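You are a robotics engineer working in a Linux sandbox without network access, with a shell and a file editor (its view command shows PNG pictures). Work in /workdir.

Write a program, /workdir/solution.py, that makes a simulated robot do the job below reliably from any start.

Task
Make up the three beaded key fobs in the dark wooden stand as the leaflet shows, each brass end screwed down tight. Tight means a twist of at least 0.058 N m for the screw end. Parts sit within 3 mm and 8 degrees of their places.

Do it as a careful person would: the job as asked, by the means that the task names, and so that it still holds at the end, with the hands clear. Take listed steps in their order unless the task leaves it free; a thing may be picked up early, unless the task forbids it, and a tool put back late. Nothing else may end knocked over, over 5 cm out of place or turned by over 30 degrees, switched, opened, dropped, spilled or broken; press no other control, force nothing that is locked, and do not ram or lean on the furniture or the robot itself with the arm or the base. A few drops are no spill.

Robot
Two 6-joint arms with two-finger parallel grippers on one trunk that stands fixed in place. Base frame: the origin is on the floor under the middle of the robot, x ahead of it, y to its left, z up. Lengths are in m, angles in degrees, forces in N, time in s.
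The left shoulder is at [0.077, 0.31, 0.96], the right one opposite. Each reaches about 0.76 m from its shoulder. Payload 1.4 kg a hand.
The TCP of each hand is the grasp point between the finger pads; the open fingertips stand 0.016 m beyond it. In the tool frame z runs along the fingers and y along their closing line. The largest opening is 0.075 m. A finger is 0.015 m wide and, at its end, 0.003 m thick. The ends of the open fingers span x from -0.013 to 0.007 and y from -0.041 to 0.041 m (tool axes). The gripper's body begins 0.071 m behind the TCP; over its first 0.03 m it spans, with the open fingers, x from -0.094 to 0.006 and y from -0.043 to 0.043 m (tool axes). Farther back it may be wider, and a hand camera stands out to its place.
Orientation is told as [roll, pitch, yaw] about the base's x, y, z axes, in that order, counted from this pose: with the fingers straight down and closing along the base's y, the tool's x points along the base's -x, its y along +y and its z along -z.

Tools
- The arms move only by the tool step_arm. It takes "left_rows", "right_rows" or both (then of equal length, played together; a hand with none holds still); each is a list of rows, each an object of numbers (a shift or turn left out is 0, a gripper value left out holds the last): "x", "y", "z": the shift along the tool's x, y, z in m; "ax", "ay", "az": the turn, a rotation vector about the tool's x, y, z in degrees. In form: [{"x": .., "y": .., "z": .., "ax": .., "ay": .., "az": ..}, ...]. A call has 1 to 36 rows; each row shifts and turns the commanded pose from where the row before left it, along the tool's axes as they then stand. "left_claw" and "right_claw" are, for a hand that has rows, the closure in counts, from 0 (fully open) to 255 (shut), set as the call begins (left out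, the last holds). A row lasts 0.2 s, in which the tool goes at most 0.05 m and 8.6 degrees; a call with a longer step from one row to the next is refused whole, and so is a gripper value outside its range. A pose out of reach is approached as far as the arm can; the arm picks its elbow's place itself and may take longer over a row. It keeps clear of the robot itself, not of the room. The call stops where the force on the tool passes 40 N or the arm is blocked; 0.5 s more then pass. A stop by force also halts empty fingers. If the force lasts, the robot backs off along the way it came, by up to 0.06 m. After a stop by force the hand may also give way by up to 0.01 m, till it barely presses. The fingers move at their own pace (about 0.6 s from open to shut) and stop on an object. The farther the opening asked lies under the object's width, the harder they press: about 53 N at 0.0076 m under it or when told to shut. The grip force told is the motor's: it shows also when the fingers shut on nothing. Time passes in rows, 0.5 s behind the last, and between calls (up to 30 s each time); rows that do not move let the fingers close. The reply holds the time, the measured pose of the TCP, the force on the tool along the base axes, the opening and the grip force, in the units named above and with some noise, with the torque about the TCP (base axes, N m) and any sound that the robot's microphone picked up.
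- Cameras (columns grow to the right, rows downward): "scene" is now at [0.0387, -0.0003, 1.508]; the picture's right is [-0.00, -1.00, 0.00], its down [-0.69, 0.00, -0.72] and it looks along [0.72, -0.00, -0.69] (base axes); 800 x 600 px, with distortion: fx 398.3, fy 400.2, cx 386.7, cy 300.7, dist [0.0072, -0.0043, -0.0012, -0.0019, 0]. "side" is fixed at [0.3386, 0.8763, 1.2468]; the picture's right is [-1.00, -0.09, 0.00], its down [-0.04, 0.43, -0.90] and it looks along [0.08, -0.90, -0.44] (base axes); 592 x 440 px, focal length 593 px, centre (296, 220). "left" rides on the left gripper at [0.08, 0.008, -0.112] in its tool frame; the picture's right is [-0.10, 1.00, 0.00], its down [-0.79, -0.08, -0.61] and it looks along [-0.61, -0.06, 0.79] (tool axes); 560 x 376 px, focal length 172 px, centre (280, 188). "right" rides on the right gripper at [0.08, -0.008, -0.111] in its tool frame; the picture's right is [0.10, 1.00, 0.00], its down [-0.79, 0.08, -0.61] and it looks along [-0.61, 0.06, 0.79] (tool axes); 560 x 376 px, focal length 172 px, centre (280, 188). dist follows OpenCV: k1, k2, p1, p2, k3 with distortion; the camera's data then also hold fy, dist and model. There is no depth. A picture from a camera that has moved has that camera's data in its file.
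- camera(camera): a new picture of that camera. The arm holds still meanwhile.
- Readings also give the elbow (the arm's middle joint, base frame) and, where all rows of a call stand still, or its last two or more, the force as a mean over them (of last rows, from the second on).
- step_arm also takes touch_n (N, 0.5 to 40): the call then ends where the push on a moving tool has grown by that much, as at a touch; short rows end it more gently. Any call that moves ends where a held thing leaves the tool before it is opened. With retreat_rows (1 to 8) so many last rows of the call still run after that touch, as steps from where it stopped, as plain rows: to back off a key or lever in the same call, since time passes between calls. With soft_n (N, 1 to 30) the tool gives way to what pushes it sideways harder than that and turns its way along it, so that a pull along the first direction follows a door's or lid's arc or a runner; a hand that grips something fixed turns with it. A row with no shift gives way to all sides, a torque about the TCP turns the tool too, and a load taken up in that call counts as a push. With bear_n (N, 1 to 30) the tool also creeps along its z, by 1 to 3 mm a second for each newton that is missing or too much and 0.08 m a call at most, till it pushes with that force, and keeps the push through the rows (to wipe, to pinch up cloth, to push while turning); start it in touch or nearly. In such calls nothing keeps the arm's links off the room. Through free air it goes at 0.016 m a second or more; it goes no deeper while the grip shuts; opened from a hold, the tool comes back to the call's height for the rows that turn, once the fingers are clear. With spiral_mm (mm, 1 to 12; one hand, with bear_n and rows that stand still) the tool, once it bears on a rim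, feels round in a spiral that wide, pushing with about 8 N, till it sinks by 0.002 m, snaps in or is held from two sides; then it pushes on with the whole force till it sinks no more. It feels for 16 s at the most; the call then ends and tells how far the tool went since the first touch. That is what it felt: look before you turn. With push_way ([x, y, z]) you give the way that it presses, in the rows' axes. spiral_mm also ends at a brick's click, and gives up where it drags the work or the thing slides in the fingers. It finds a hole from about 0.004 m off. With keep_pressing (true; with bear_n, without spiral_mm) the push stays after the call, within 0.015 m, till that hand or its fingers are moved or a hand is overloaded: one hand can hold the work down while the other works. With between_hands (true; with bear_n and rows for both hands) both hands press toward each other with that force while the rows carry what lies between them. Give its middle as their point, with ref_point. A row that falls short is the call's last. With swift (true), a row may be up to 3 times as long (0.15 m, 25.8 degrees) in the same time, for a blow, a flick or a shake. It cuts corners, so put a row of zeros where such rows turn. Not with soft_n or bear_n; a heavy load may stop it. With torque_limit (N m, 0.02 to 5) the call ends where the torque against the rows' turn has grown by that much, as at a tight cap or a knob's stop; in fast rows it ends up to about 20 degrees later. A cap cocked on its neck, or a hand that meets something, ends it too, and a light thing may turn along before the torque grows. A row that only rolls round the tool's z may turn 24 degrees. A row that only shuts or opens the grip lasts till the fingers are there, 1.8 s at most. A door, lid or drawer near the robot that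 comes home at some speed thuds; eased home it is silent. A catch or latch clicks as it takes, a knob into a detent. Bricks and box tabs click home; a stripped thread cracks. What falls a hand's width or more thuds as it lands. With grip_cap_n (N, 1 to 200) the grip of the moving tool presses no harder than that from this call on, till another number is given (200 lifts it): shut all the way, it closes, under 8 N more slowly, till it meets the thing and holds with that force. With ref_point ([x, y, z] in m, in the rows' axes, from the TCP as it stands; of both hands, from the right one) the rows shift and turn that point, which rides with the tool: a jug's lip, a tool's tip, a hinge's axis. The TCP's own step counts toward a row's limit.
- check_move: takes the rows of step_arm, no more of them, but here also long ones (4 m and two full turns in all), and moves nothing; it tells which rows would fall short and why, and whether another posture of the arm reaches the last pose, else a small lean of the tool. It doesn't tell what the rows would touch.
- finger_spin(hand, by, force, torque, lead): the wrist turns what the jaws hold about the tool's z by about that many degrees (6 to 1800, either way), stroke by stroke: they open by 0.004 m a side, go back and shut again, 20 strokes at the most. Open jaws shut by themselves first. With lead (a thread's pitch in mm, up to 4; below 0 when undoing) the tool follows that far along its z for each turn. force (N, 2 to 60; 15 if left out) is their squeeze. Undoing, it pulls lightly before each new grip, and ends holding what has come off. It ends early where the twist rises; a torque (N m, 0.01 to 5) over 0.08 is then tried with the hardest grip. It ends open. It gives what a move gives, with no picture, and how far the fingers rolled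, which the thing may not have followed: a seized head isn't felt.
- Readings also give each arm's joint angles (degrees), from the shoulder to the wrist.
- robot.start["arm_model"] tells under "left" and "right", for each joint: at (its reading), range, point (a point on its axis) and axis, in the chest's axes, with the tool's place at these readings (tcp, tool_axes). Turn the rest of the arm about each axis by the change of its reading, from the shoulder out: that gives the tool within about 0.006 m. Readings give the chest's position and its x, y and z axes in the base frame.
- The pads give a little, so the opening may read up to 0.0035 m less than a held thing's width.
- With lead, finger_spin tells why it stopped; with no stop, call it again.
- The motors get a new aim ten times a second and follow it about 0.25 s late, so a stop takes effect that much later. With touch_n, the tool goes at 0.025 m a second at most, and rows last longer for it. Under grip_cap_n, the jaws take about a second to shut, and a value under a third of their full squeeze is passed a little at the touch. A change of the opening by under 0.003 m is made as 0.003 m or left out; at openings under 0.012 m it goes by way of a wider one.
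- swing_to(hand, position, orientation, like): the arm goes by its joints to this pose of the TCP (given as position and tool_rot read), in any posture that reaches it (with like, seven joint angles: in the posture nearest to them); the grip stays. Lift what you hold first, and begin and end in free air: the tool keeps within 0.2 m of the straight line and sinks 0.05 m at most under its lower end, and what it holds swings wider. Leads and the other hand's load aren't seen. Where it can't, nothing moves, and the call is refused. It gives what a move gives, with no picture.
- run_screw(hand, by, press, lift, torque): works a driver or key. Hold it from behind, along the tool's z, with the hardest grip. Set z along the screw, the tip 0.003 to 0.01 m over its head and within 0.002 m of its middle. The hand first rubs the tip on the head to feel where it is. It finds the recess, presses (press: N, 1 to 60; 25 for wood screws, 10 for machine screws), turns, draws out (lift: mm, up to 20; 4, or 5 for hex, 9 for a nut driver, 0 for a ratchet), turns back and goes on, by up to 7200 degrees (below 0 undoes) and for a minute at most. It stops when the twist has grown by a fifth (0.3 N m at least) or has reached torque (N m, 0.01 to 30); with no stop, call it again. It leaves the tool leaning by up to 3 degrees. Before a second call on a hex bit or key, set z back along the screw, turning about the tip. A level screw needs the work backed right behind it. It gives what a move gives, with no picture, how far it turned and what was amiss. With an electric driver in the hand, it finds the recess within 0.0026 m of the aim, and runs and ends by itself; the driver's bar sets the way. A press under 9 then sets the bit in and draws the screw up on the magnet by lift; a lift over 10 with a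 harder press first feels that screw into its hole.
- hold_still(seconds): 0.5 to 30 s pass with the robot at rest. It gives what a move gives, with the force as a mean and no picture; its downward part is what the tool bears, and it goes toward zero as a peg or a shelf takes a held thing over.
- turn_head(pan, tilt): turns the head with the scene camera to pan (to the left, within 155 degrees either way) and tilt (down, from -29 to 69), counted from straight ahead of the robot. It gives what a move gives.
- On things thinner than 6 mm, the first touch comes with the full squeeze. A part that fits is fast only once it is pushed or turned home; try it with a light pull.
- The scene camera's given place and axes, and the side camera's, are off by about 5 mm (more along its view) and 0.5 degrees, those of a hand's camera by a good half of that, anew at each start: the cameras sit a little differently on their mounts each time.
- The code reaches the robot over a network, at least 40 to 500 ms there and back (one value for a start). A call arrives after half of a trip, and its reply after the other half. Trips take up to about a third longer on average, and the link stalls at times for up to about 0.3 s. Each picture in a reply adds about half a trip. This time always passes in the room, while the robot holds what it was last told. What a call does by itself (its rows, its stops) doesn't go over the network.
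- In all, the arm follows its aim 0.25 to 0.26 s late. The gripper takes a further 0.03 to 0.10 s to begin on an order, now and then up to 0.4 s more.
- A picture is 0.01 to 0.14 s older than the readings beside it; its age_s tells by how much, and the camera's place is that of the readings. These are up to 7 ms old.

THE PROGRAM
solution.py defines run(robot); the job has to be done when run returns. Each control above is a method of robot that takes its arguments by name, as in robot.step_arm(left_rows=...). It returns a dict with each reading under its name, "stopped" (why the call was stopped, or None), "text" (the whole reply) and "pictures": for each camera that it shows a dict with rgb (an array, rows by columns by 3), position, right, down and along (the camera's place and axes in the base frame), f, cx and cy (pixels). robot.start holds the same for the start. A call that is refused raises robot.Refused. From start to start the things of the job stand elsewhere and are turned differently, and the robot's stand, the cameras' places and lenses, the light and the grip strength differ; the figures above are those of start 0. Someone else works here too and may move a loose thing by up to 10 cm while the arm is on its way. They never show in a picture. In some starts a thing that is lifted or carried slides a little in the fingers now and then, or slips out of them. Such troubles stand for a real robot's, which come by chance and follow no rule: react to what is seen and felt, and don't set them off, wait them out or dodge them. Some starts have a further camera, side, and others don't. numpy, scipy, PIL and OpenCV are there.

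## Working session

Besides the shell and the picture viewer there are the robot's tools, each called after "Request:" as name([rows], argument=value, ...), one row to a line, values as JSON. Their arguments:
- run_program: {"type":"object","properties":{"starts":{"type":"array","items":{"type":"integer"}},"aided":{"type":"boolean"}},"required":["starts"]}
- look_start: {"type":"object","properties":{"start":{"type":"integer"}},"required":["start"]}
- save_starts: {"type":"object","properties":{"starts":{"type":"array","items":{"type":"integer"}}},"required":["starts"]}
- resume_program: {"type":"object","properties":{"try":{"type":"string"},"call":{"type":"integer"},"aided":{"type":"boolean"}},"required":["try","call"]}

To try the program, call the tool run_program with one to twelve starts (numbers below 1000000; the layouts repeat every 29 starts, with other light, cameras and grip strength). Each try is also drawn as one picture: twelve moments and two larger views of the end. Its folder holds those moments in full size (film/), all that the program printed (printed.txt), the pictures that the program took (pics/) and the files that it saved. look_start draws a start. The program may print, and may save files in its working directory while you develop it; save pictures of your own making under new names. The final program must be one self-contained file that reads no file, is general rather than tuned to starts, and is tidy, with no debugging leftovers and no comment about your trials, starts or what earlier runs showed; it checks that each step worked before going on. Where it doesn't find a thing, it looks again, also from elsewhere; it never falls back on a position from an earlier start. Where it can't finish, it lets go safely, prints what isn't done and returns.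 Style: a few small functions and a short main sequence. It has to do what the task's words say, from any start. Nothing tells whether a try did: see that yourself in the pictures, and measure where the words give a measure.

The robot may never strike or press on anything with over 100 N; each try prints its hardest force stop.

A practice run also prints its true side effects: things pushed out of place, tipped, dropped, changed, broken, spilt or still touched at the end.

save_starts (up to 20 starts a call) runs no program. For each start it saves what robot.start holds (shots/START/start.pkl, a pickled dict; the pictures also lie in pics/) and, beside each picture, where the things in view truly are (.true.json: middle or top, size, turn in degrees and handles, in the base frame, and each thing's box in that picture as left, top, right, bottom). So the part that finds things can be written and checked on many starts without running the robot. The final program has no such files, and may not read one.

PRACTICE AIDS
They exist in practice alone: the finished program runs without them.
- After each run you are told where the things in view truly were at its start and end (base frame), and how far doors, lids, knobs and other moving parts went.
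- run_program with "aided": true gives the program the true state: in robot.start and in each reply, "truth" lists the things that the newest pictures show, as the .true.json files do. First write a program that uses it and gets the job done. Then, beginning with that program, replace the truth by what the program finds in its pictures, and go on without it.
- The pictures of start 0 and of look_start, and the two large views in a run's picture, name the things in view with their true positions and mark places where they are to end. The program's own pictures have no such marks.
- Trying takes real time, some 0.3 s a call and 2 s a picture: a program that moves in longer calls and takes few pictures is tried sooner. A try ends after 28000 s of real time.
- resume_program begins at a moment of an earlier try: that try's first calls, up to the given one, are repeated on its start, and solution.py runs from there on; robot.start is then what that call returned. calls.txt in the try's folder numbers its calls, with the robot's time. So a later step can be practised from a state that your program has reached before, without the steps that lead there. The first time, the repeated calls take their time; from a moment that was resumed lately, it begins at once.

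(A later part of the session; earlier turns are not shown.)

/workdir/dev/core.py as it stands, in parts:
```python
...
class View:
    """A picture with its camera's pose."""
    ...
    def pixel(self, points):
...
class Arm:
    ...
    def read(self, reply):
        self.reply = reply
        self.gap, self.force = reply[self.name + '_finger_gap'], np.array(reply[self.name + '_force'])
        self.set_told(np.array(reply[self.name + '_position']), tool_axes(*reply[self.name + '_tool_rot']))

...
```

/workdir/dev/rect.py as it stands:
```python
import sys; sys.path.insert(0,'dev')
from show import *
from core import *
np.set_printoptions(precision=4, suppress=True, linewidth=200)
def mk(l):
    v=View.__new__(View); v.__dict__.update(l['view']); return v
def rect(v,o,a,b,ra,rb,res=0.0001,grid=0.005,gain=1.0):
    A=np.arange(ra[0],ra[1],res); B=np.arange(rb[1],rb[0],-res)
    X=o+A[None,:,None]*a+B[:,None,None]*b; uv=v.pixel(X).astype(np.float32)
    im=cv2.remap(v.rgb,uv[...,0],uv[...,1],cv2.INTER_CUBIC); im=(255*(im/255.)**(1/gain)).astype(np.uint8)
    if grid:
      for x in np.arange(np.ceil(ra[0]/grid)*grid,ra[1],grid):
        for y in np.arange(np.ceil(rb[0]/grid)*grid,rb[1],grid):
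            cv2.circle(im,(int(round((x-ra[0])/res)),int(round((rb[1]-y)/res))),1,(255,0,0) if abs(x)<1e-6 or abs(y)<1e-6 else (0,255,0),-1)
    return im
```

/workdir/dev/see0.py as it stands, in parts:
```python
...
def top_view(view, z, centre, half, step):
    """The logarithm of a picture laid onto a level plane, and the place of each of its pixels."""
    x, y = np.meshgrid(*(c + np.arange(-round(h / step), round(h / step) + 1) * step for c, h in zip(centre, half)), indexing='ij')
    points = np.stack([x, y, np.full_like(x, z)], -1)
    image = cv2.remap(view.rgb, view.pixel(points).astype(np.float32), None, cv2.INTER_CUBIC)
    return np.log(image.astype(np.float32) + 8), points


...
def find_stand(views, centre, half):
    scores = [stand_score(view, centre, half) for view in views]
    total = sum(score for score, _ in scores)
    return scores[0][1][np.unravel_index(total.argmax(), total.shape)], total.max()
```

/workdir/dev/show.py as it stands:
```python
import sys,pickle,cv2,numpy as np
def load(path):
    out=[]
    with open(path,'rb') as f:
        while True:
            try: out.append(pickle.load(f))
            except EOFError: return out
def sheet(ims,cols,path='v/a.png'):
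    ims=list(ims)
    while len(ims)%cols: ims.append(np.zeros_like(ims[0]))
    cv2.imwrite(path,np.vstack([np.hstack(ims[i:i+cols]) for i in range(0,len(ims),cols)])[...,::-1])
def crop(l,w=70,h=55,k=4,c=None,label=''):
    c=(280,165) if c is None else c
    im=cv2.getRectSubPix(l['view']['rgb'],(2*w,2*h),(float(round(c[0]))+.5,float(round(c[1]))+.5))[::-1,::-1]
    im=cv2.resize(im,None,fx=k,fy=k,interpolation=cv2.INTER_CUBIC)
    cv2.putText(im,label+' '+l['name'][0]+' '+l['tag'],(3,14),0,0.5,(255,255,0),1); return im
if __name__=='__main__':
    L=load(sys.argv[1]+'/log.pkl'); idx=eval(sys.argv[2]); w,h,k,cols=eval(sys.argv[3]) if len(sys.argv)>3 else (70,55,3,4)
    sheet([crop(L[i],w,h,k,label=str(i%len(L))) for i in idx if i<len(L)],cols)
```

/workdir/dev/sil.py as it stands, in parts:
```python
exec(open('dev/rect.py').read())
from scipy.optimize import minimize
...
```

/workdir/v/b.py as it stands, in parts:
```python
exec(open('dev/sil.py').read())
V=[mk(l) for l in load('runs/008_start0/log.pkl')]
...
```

```bash
cd /workdir; export OMP_NUM_THREADS=1; for i in 2 3 4 5 6 7 8 9 10 12; do echo "== $i"; grep "^stand\|^seen\|left over" runs/017_start$i/notes.txt | tr '\n' ' '; echo; grep "^look" runs/017_start$i/notes.txt | awk '{printf "%s ", $5}'; echo; done; grep "^look" runs/017_start8/notes.txt | grep -v cal
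```

```text
== 2
stand [ 0.596 -0.093] 0.5955602 seen [ 0.599 -0.076] 1.5805962 [-0.003 -0.017] seen [ 0.597 -0.093] 4.849371 [-0.001  0.   ] left over [-0.001  0.   ] 
0.85 0.84 0.83 0.51 0.77 0.68 0.81 0.71 0.84 0.83 0.77 0.62 0.81 0.82 0.80 0.80 0.54 0.71 0.73 0.84 0.76 0.79 0.57 0.57 0.62 0.57 0.59 0.48 0.77 0.76 0.76 0.80 
== 3
stand [0.608 0.012] 0.83358455 seen [0.6   0.026] 4.289525 [ 0.008 -0.014] seen [0.608 0.011] 4.736777 [0.    0.001] left over [0.    0.001] 
0.83 0.86 0.83 0.57 0.81 0.57 0.73 0.79 0.81 0.82 0.51 0.37 0.80 0.81 0.54 0.60 0.84 0.86 0.84 0.82 0.75 0.78 0.74 0.75 0.70 0.72 0.57 0.47 0.88 0.87 0.83 0.83 
== 4
stand [ 0.598 -0.039] 0.7785971 seen [ 0.601 -0.05 ] 4.792932 [-0.003  0.011] seen [ 0.623 -0.04 ] 4.755737 [-0.025  0.001] left over [0.0009 0.001 ] 
0.90 0.89 0.87 0.80 0.83 0.72 0.86 0.90 0.85 0.82 0.86 0.84 0.84 0.87 0.85 0.85 0.88 0.89 0.83 0.86 0.82 0.83 0.81 0.84 0.82 0.83 0.59 0.59 0.87 0.86 0.68 0.64 
== 5
stand [0.555 0.01 ] 0.7442013 seen [0.549 0.026] 4.57536 [ 0.006 -0.016] seen [0.554 0.01 ] 5.2609186 [0.001 0.   ] left over [0.001 0.   ] 
0.87 0.81 0.82 0.74 0.80 0.73 0.67 0.85 0.82 0.77 0.85 0.78 0.85 0.86 0.79 0.79 0.87 0.87 0.87 0.80 0.72 0.73 0.78 0.82 0.70 0.74 0.58 0.50 0.82 0.82 0.83 0.83 
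== 6
stand [ 0.605 -0.042] 0.68007594 seen [ 0.6   -0.024] 3.4470873 [ 0.005 -0.018] seen [ 0.605 -0.043] 4.1593966 [0.    0.001] left over [0.    0.001] 
0.85 0.84 0.84 0.79 0.77 0.73 0.81 0.80 0.82 0.81 0.54 0.44 0.81 0.81 0.79 0.80 0.76 0.86 0.83 0.77 0.74 0.69 0.72 0.64 0.76 0.70 0.74 0.64 0.74 0.74 0.63 0.67 
== 7
stand [ 0.559 -0.136] 0.89506847 seen [ 0.549 -0.151] 3.743236 [0.01  0.015] seen [ 0.558 -0.137] 5.492152 [0.001 0.001] left over [0.001 0.001] 
0.82 0.81 0.66 0.73 0.79 0.78 0.76 0.83 0.79 0.72 0.76 0.66 0.83 0.84 0.73 0.74 0.88 0.86 0.86 0.85 0.82 0.81 0.84 0.87 0.85 0.82 0.86 0.84 0.84 0.85 0.80 0.82 
== 8
stand [ 0.512 -0.038] 0.6695812 seen [ 0.496 -0.024] 2.7109258 [ 0.016 -0.014] seen [ 0.513 -0.04 ] 5.376675 [-0.001  0.002] left over [-0.001  0.002] 
0.86 0.84 0.85 0.73 0.68 0.65 0.75 0.86 0.81 0.79 0.68 0.59 0.79 0.81 0.78 0.78 0.79 0.83 0.76 0.76 0.68 0.77 0.58 0.71 0.74 0.79 0.80 0.75 0.65 0.63 0.76 0.75 
== 9
stand [ 0.544 -0.09 ] 0.7262217 seen [ 0.548 -0.075] 4.3518953 [-0.004 -0.015] seen [ 0.544 -0.091] 4.987684 [0.    0.001] left over [0.    0.001] 
0.81 0.79 0.83 0.62 0.84 0.54 0.75 0.82 0.79 0.75 0.64 0.53 0.80 0.81 0.79 0.78 0.79 0.83 0.87 0.83 0.82 0.78 0.60 0.79 0.85 0.81 0.72 0.62 0.64 0.67 0.76 0.79 
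== 10
stand [ 0.503 -0.082] 0.70722246 seen [ 0.496 -0.1  ] 3.7438855 [0.007 0.018] seen [ 0.503 -0.083] 4.813119 [0.    0.001] left over [0.    0.001] 
0.81 0.73 0.79 0.63 0.71 0.52 0.74 0.85 0.81 0.82 0.69 0.53 0.86 0.86 0.77 0.77 0.80 0.76 0.82 0.78 0.72 0.75 0.62 0.75 0.77 0.71 0.68 0.62 0.79 0.78 0.71 0.74 
== 12
stand [ 0.501 -0.089] 0.7226096 seen [ 0.497 -0.101] 2.1783686 [0.004 0.012] seen [ 0.475 -0.09 ] 4.770591 [0.026 0.001] left over [0.0001 0.001 ] 
0.86 0.82 0.74 0.52 0.76 0.23 0.31 0.84 0.86 0.73 0.66 0.60 0.86 0.85 0.82 0.81 0.80 0.81 0.86 0.81 0.74 0.64 0.54 0.87 0.69 0.70 0.73 0.63 0.64 0.64 0.69 0.72 
look right bead share 0.81 [-0.06 -0.16  0.13  0.05 -0.01  0.38]
look right bead share 0.79 [-0.    0.09  0.09  0.88  0.21  0.17]
look right bead share 0.68 [-0.04  0.17 -0.02 -1.07 -0.76 -0.35]
look right bead share 0.59 [-0.08  0.01 -0.09 -0.11  0.02 -0.03]
look right bar share 0.79 [ 0.13 -0.01  0.11  0.21 -1.2  -0.41]
look right bar share 0.81 [ 0.11 -0.01  0.11  0.08 -0.6  -0.33]
look right slot share 0.78 [-0.03  0.   -0.02 -0.07  0.81  0.11]
look right slot share 0.78 [ 0.02 -0.04  0.04 -0.05  0.61 -0.03]
look left bead share 0.74 [-0.1  -0.12 -0.14  0.85  0.02 -0.12]
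look left bead share 0.79 [-0.08 -0.13 -0.05  0.21  0.46  0.17]
look left bead share 0.80 [-0.02 -0.05  0.02  0.02 -0.01 -0.05]
look left bead share 0.75 [-0.    0.01 -0.01  0.31  0.12  0.19]
look left bar share 0.65 [-0.02  0.13 -0.14  0.05 -0.24  0.74]
look left bar share 0.63 [0.06 0.02 0.03 0.47 0.13 0.2 ]
look left slot share 0.76 [ 0.07 -0.1   0.18 -0.18  0.25  0.03]
look left slot share 0.75 [ 0.07  0.    0.07 -0.04 -0.43 -0.11]
```

```bash
cd /workdir; export OMP_NUM_THREADS=1; cat > v/a.py <<'EOF'
exec(open('dev/rect.py').read())
ims=[]
for s,i in [(12,5),(12,6),(3,11),(6,11),(2,27),(5,26),(7,12),(8,29),(4,15),(9,31),(10,9),(4,28)]:
    l=load(f'runs/017_start{s}/log.pkl')[i]; im=l['view']['rgb'][::-1,::-1].copy(); cv2.putText(im,f"{s} {i} {l['tag']} {l['view']['share']:.2f}",(3,16),0,0.6,(255,255,0),1); ims.append(im)
sheet(ims,3)
EOF
python v/a.py
```

```text
(no output)
```

View /workdir/v/a.png

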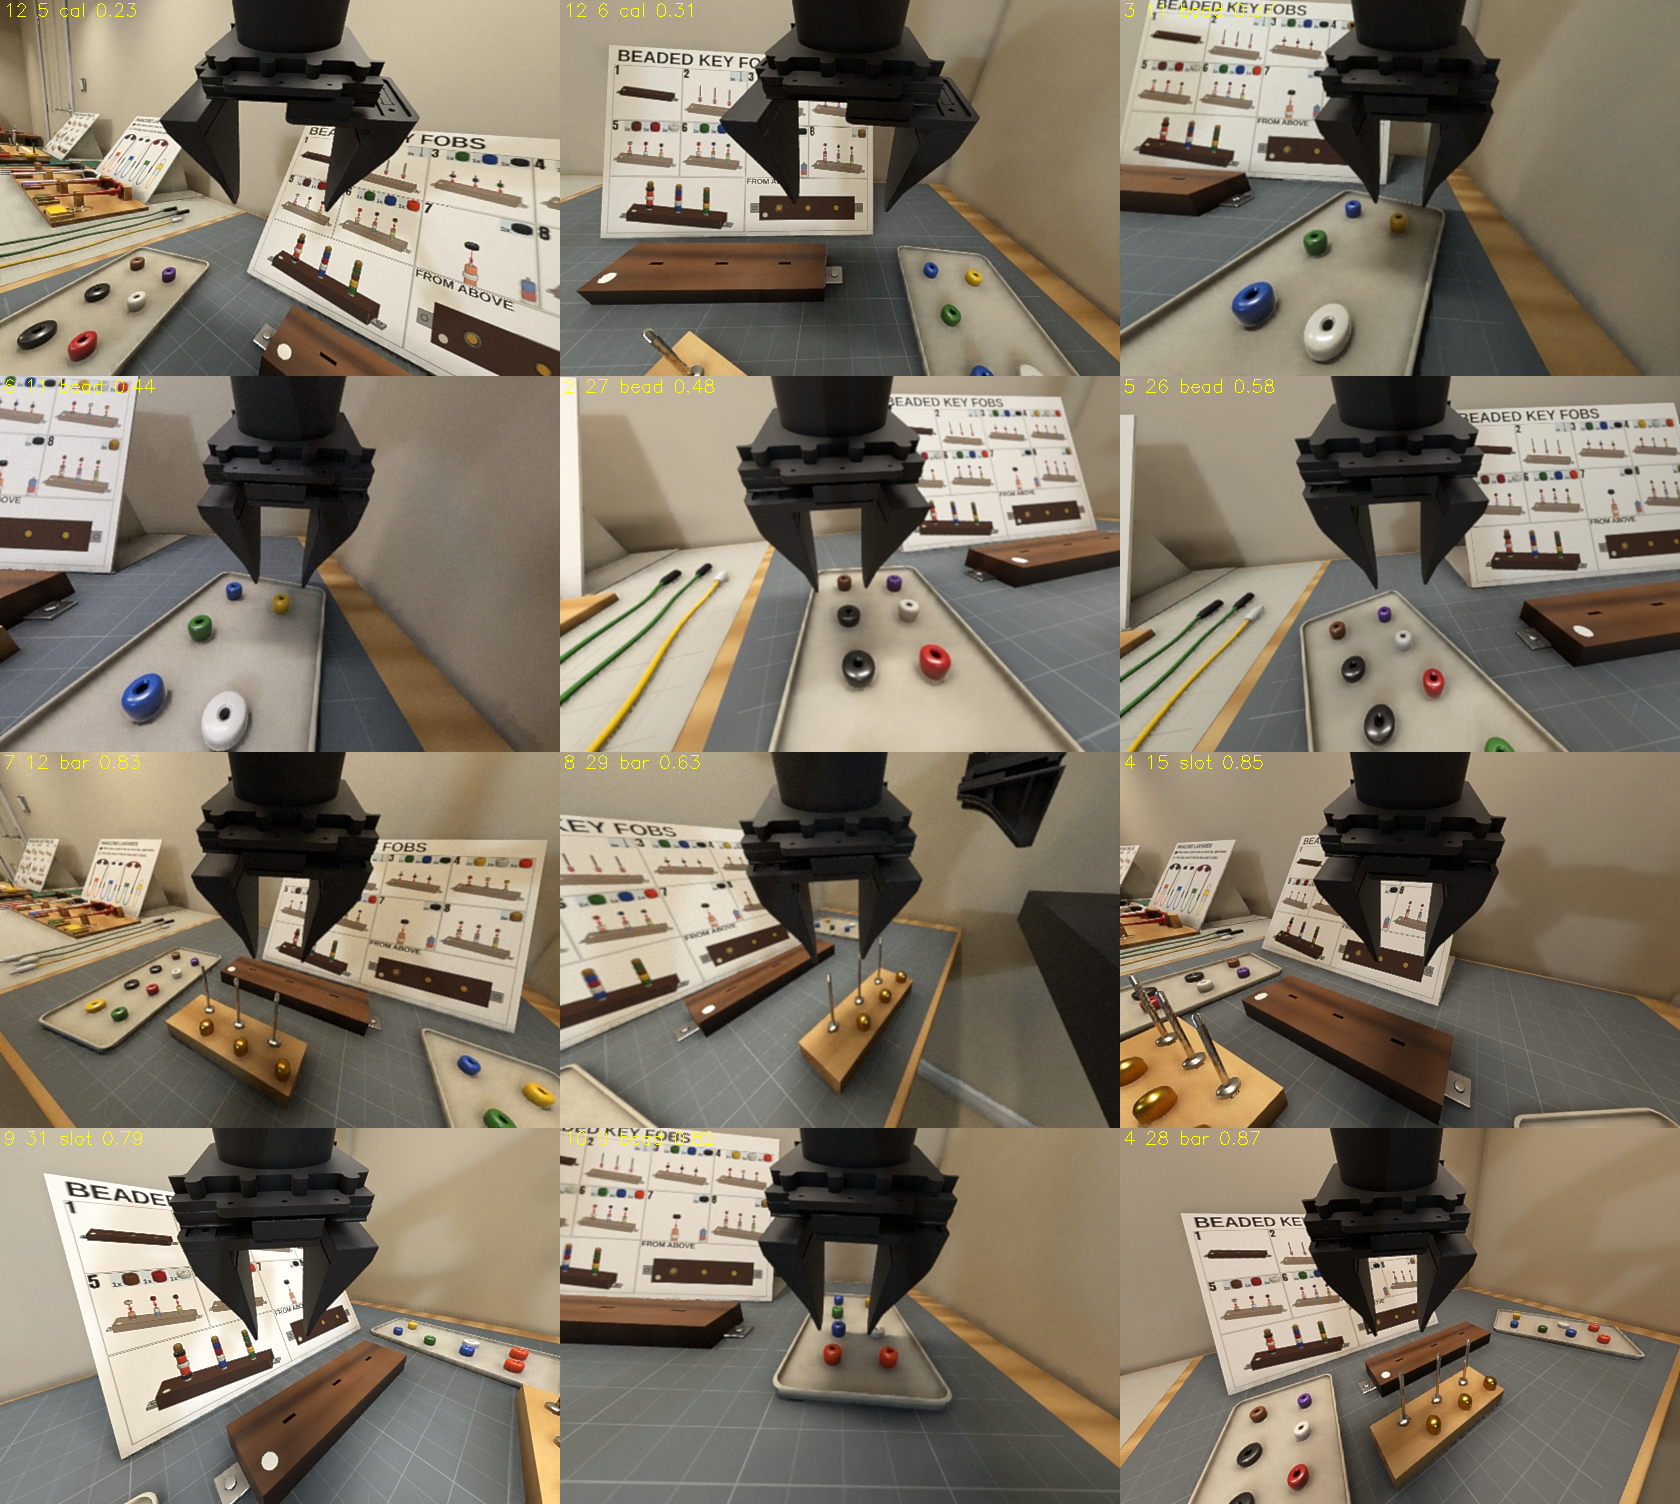

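```bash
cd /workdir; export OMP_NUM_THREADS=1; cat > v/a.py <<'EOF'
exec(open('dev/rect.py').read()); exec(open('dev/see0.py').read())
ims=[]
for s in (1,3,6,7,8,12):
    r=pickle.load(open(f'runs/017_start{s}/scene.pkl','rb')); v=View(r['pictures']['scene'])
    st,_=find_stand([v],(0.58,-0.05),(0.15,0.2))
    log,P=top_view(v,0.752,(0.5,st[1]),(0.22,0.47),0.001)
    ims.append((np.exp(log)-8).clip(0,255).astype(np.uint8)[::-1,::-1])
sheet(ims,2)
EOF
python v/a.py
```

```text
(no output)
```

View /workdir/v/a.png

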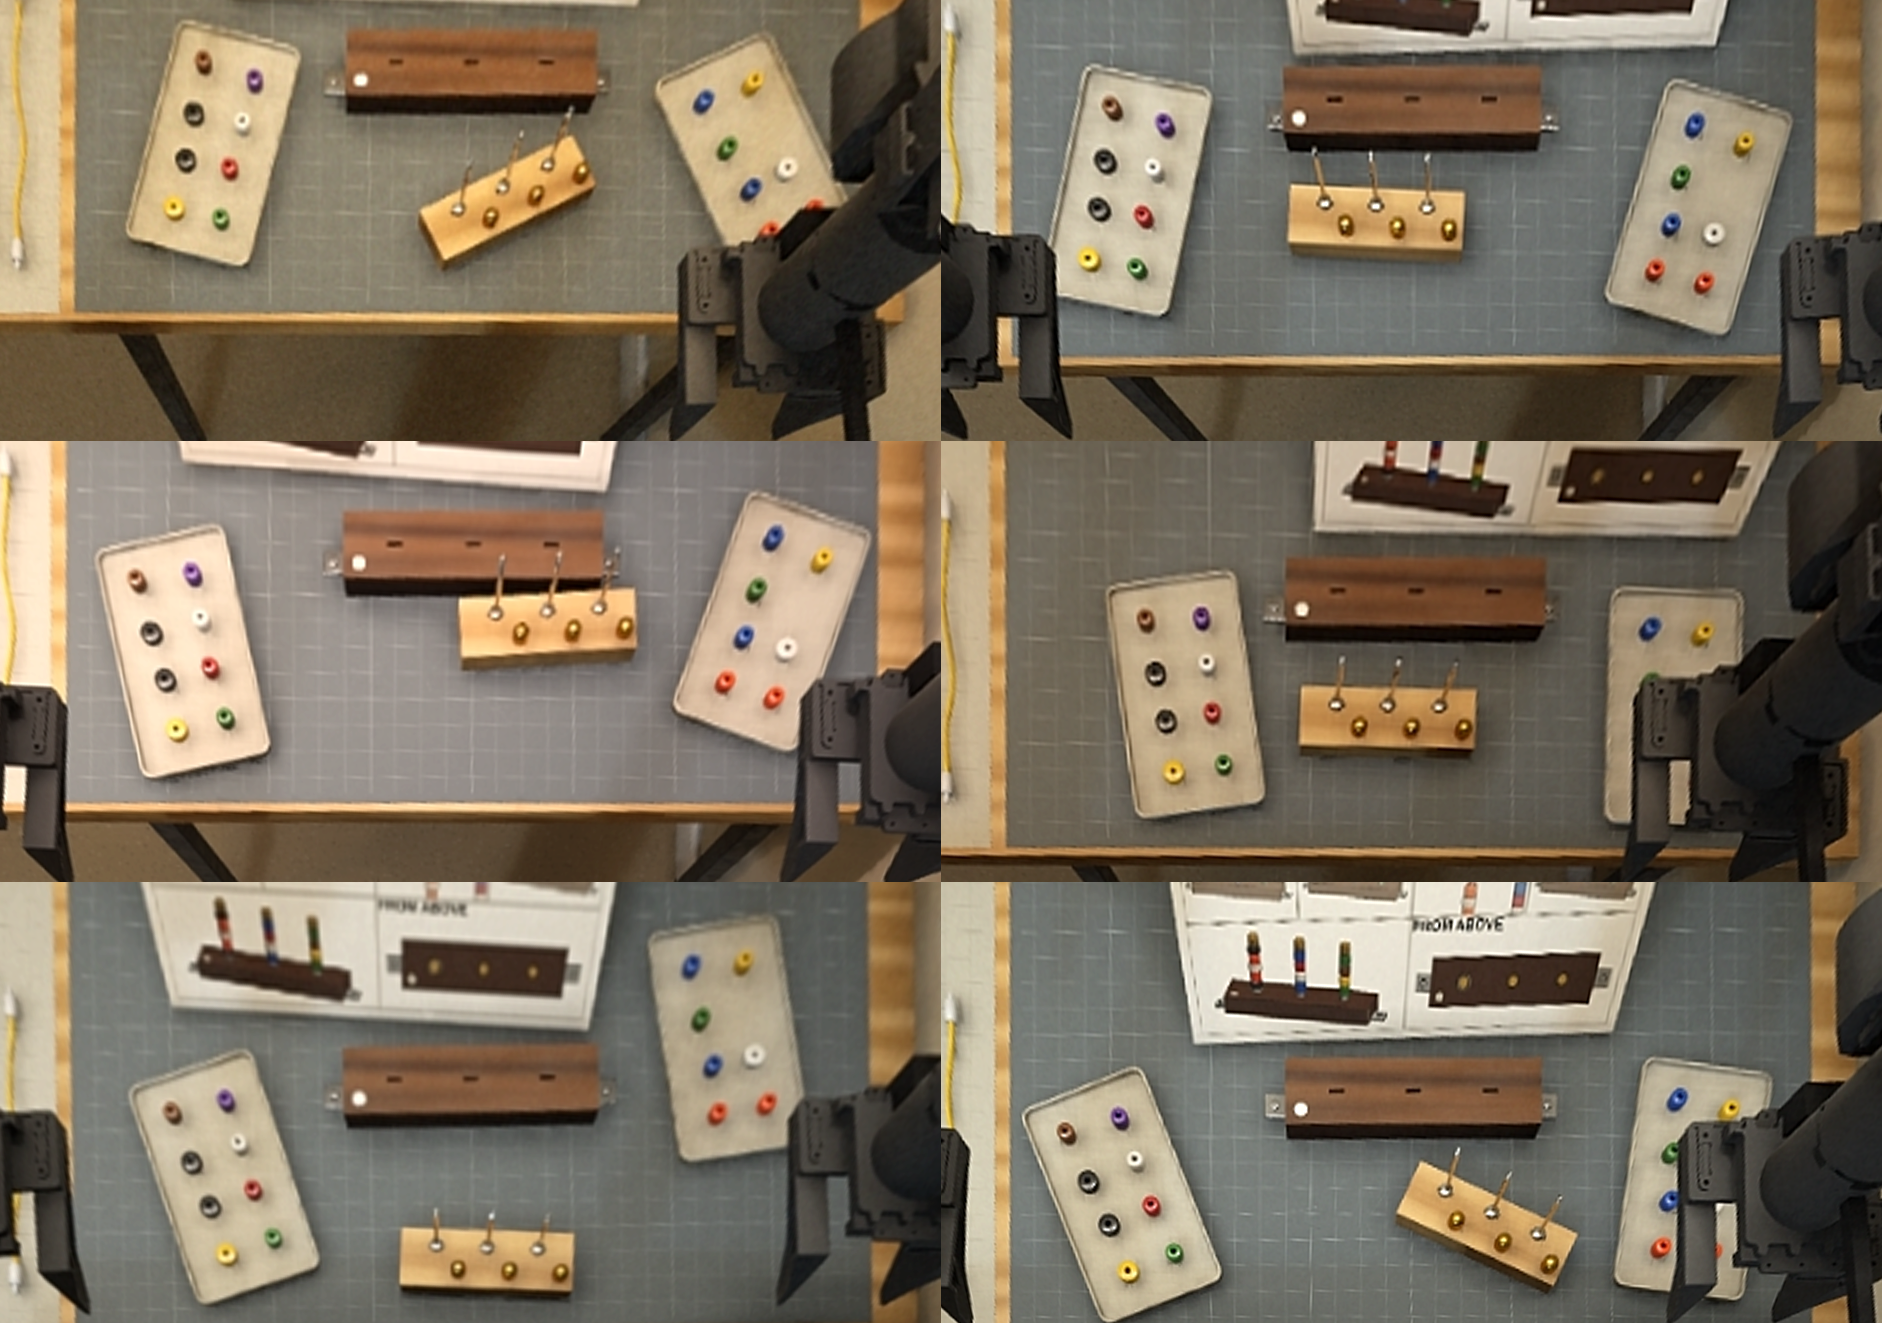

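```bash
cd /workdir; export OMP_NUM_THREADS=1; cat > v/a.py <<'EOF'
exec(open('dev/sil.py').read())
ims=[]
for s in (2,3,4,5,6,7,8,9,10,12):
    L=load(f'runs/017_start{s}/log.pkl')
    for i in (13,29):
        l=L[i]; v=mk(l); p,rot=v.tool; g=l['gap']
        # median image over the 8 pictures with this gap
        st=np.array([x['view']['rgb'] for x in L[i-5:i+3]]).astype(np.float32); im=np.percentile(st,80,axis=0)
        row=[]
        for side in (1,-1):
            tip=v.pixel(p+rot@[0.005,side*g/2,0.014]); k=8
            c=cv2.getRectSubPix(im,(21,21),tuple(map(float,tip)))[::-1,::-1]; c=cv2.resize(c,None,fx=k,fy=k,interpolation=cv2.INTER_CUBIC); c=(255*(c.clip(0,255)/255)**.7).astype(np.uint8)
            cv2.circle(c,(84,84),2,(255,0,0),-1); row.append(c)
        c=np.hstack(row); cv2.putText(c,f"{s}{l['name'][0]} {np.round(l['errors'][6:9]*1000,1)}",(3,160),0,0.5,(255,255,0),1); ims.append(c)
sheet(ims,4)
EOF
python v/a.py
```

```text
(no output)
```

View /workdir/v/a.png

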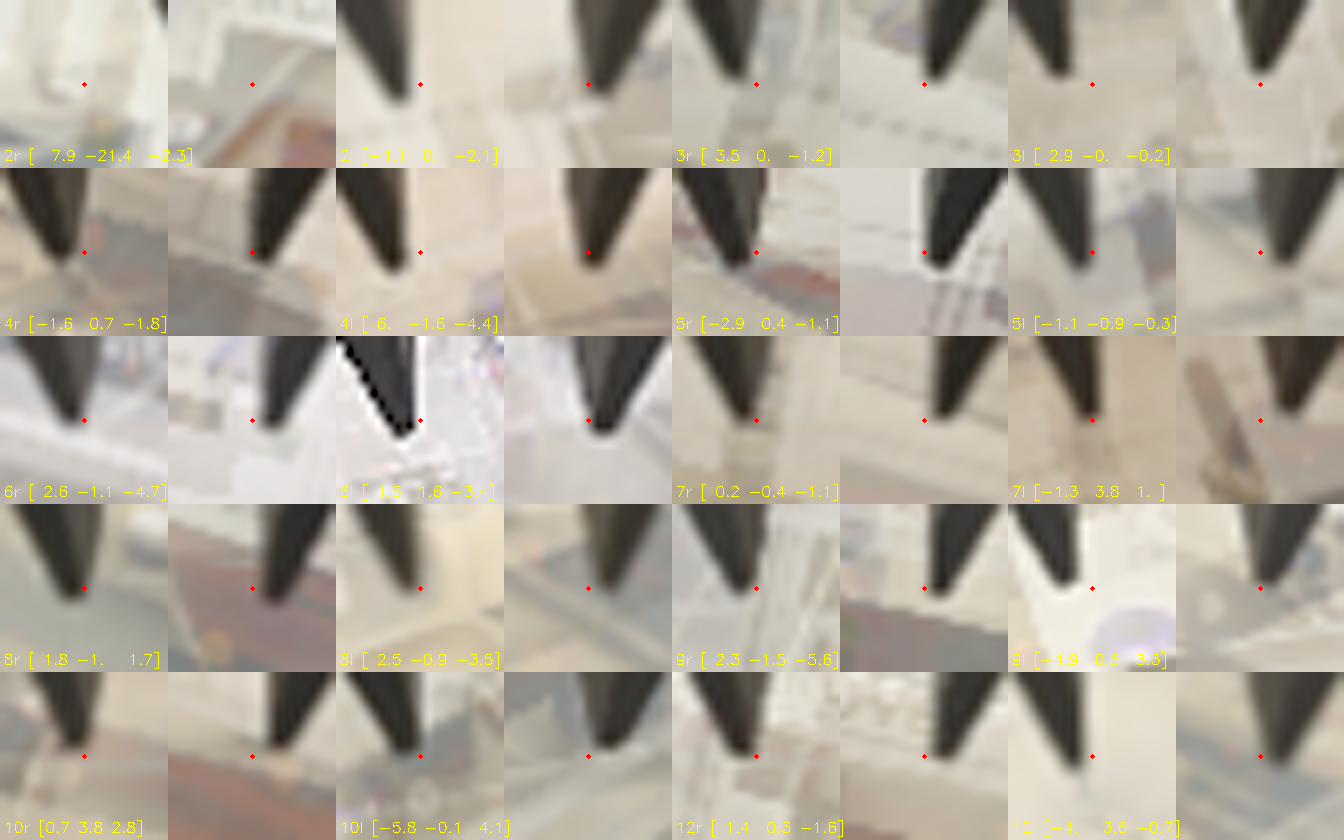

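```bash
cd /workdir; export OMP_NUM_THREADS=1; head -18 runs/017_start2/notes.txt | cut -c1-150;  head -11 runs/017_start12/notes.txt | cut -c1-150; cat > v/a.py <<'EOF'
exec(open('dev/sil.py').read())
ims=[]
for s,i in ((9,0),(6,16)):
    L=load(f'runs/017_start{s}/log.pkl')
    l=L[i+7]; v=mk(l); p,rot=v.tool; g=l['gap']
    st=np.array([x['view']['rgb'] for x in L[i:i+8]]).astype(np.float32); im=np.median(st,axis=0)
    k=5; c=im[150:300,130:430]; c=cv2.resize(c,None,fx=k,fy=k,interpolation=cv2.INTER_CUBIC); c=(255*(c.clip(0,255)/255)**.5).astype(np.uint8)
    for side in (1,-1):
        for z in (0.014,0,-0.02,-0.04):
          for x in (0.005,-0.005):
            uv=(v.pixel(p+rot@[x,side*g/2,z])-[130,150]+.5)*k-.5; cv2.circle(c,tuple(np.round(uv).astype(int).tolist()),2,(255,0,0) if x>0 else (0,255,0),-1)
    ims.append(c[::-1,::-1])
sheet(ims,1)
EOF
python v/a.py
```

```text
stand [ 0.596 -0.093] 0.5955602
look right cal share 0.85 [-0.21 -0.02 -0.18 -0.09  1.85 -0.16]
look right cal share 0.84 [-0.07  0.13 -0.05  0.6   0.49  0.26]
look right cal share 0.83 [ 0.54  0.03  0.13  0.88 -3.66 -0.24]
look right cal share 0.51 [  1.66   0.44   0.94   5.09 -10.56  -2.91]
look right cal share 0.77 [ 0.4   0.7   0.34  8.54 -1.54 -4.4 ]
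look right cal share 0.68 [  2.49   0.79  -0.35   2.98 -11.99  -0.71]
look right cal share 0.81 [ -0.89  -0.63  -0.06 -12.69  -3.09  -1.76]
look right cal share 0.71 [-0.96 -0.63  0.37 -9.35 -1.03 -1.26]
seen [ 0.599 -0.076] 1.5805962 [-0.003 -0.017]
right errors [ 0.0108 -0.0699 -0.0248 -0.0066  0.0502  0.0067  0.0058 -0.0127 -0.0013 -0.0039  0.013   0.012  -0.0558  0.0257  0.0925 -0.0585  0.0028 
 -0.5613  0.      0.      0.      0.0005  0.0057]
look right bead share 0.84 [-0.48 -0.42 -0.16 -6.16 -3.95 -1.45]
look right bead share 0.83 [-0.45 -0.38 -0.18 -2.64 -3.3  -3.52]
look right bead share 0.77 [-0.43  0.23  0.   -1.75  7.88 -1.13]
look right bead share 0.62 [-0.23 -0.04 -0.03  1.46  4.96 -0.75]
look right bar share 0.81 [ 0.56  0.64  0.36 -5.02  5.92  0.99]
look right bar share 0.82 [ 0.59  0.58  0.29 -2.81  6.25  0.19]
stand [ 0.501 -0.089] 0.7226096
look right cal share 0.86 [ 0.16 -0.07 -0.11 -0.28 -0.82 -0.36]
look right cal share 0.82 [-0.06 -0.06 -0.05 -0.22  0.64 -0.59]
look right cal share 0.74 [-0.08 -0.09 -0.12 -0.74  1.09 -0.29]
look right cal share 0.52 [ 1.67 -0.7   0.14 -2.01 -6.8  -5.93]
look right cal share 0.76 [ -1.77  -0.91  -0.18 -10.52  24.83  -4.45]
look right cal share 0.23 [ 1.28 -1.04  0.94  3.13 -6.23 -7.48]
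look right cal share 0.31 [ 0.23 -0.07  1.69 -1.34  1.59 -0.08]
look right cal share 0.84 [ 0.34  0.17  0.38  5.21 -0.69  2.28]
seen [ 0.497 -0.101] 2.1783686 [0.004 0.012]
right errors [-0.0149  0.0062  0.0058  0.0028 -0.0053 -0.0026  0.0007  0.0005 -0.0018 -0.0009 -0.0051 -0.0035  0.013  -0.0093 -0.0063  0.0097  0.0143 
```

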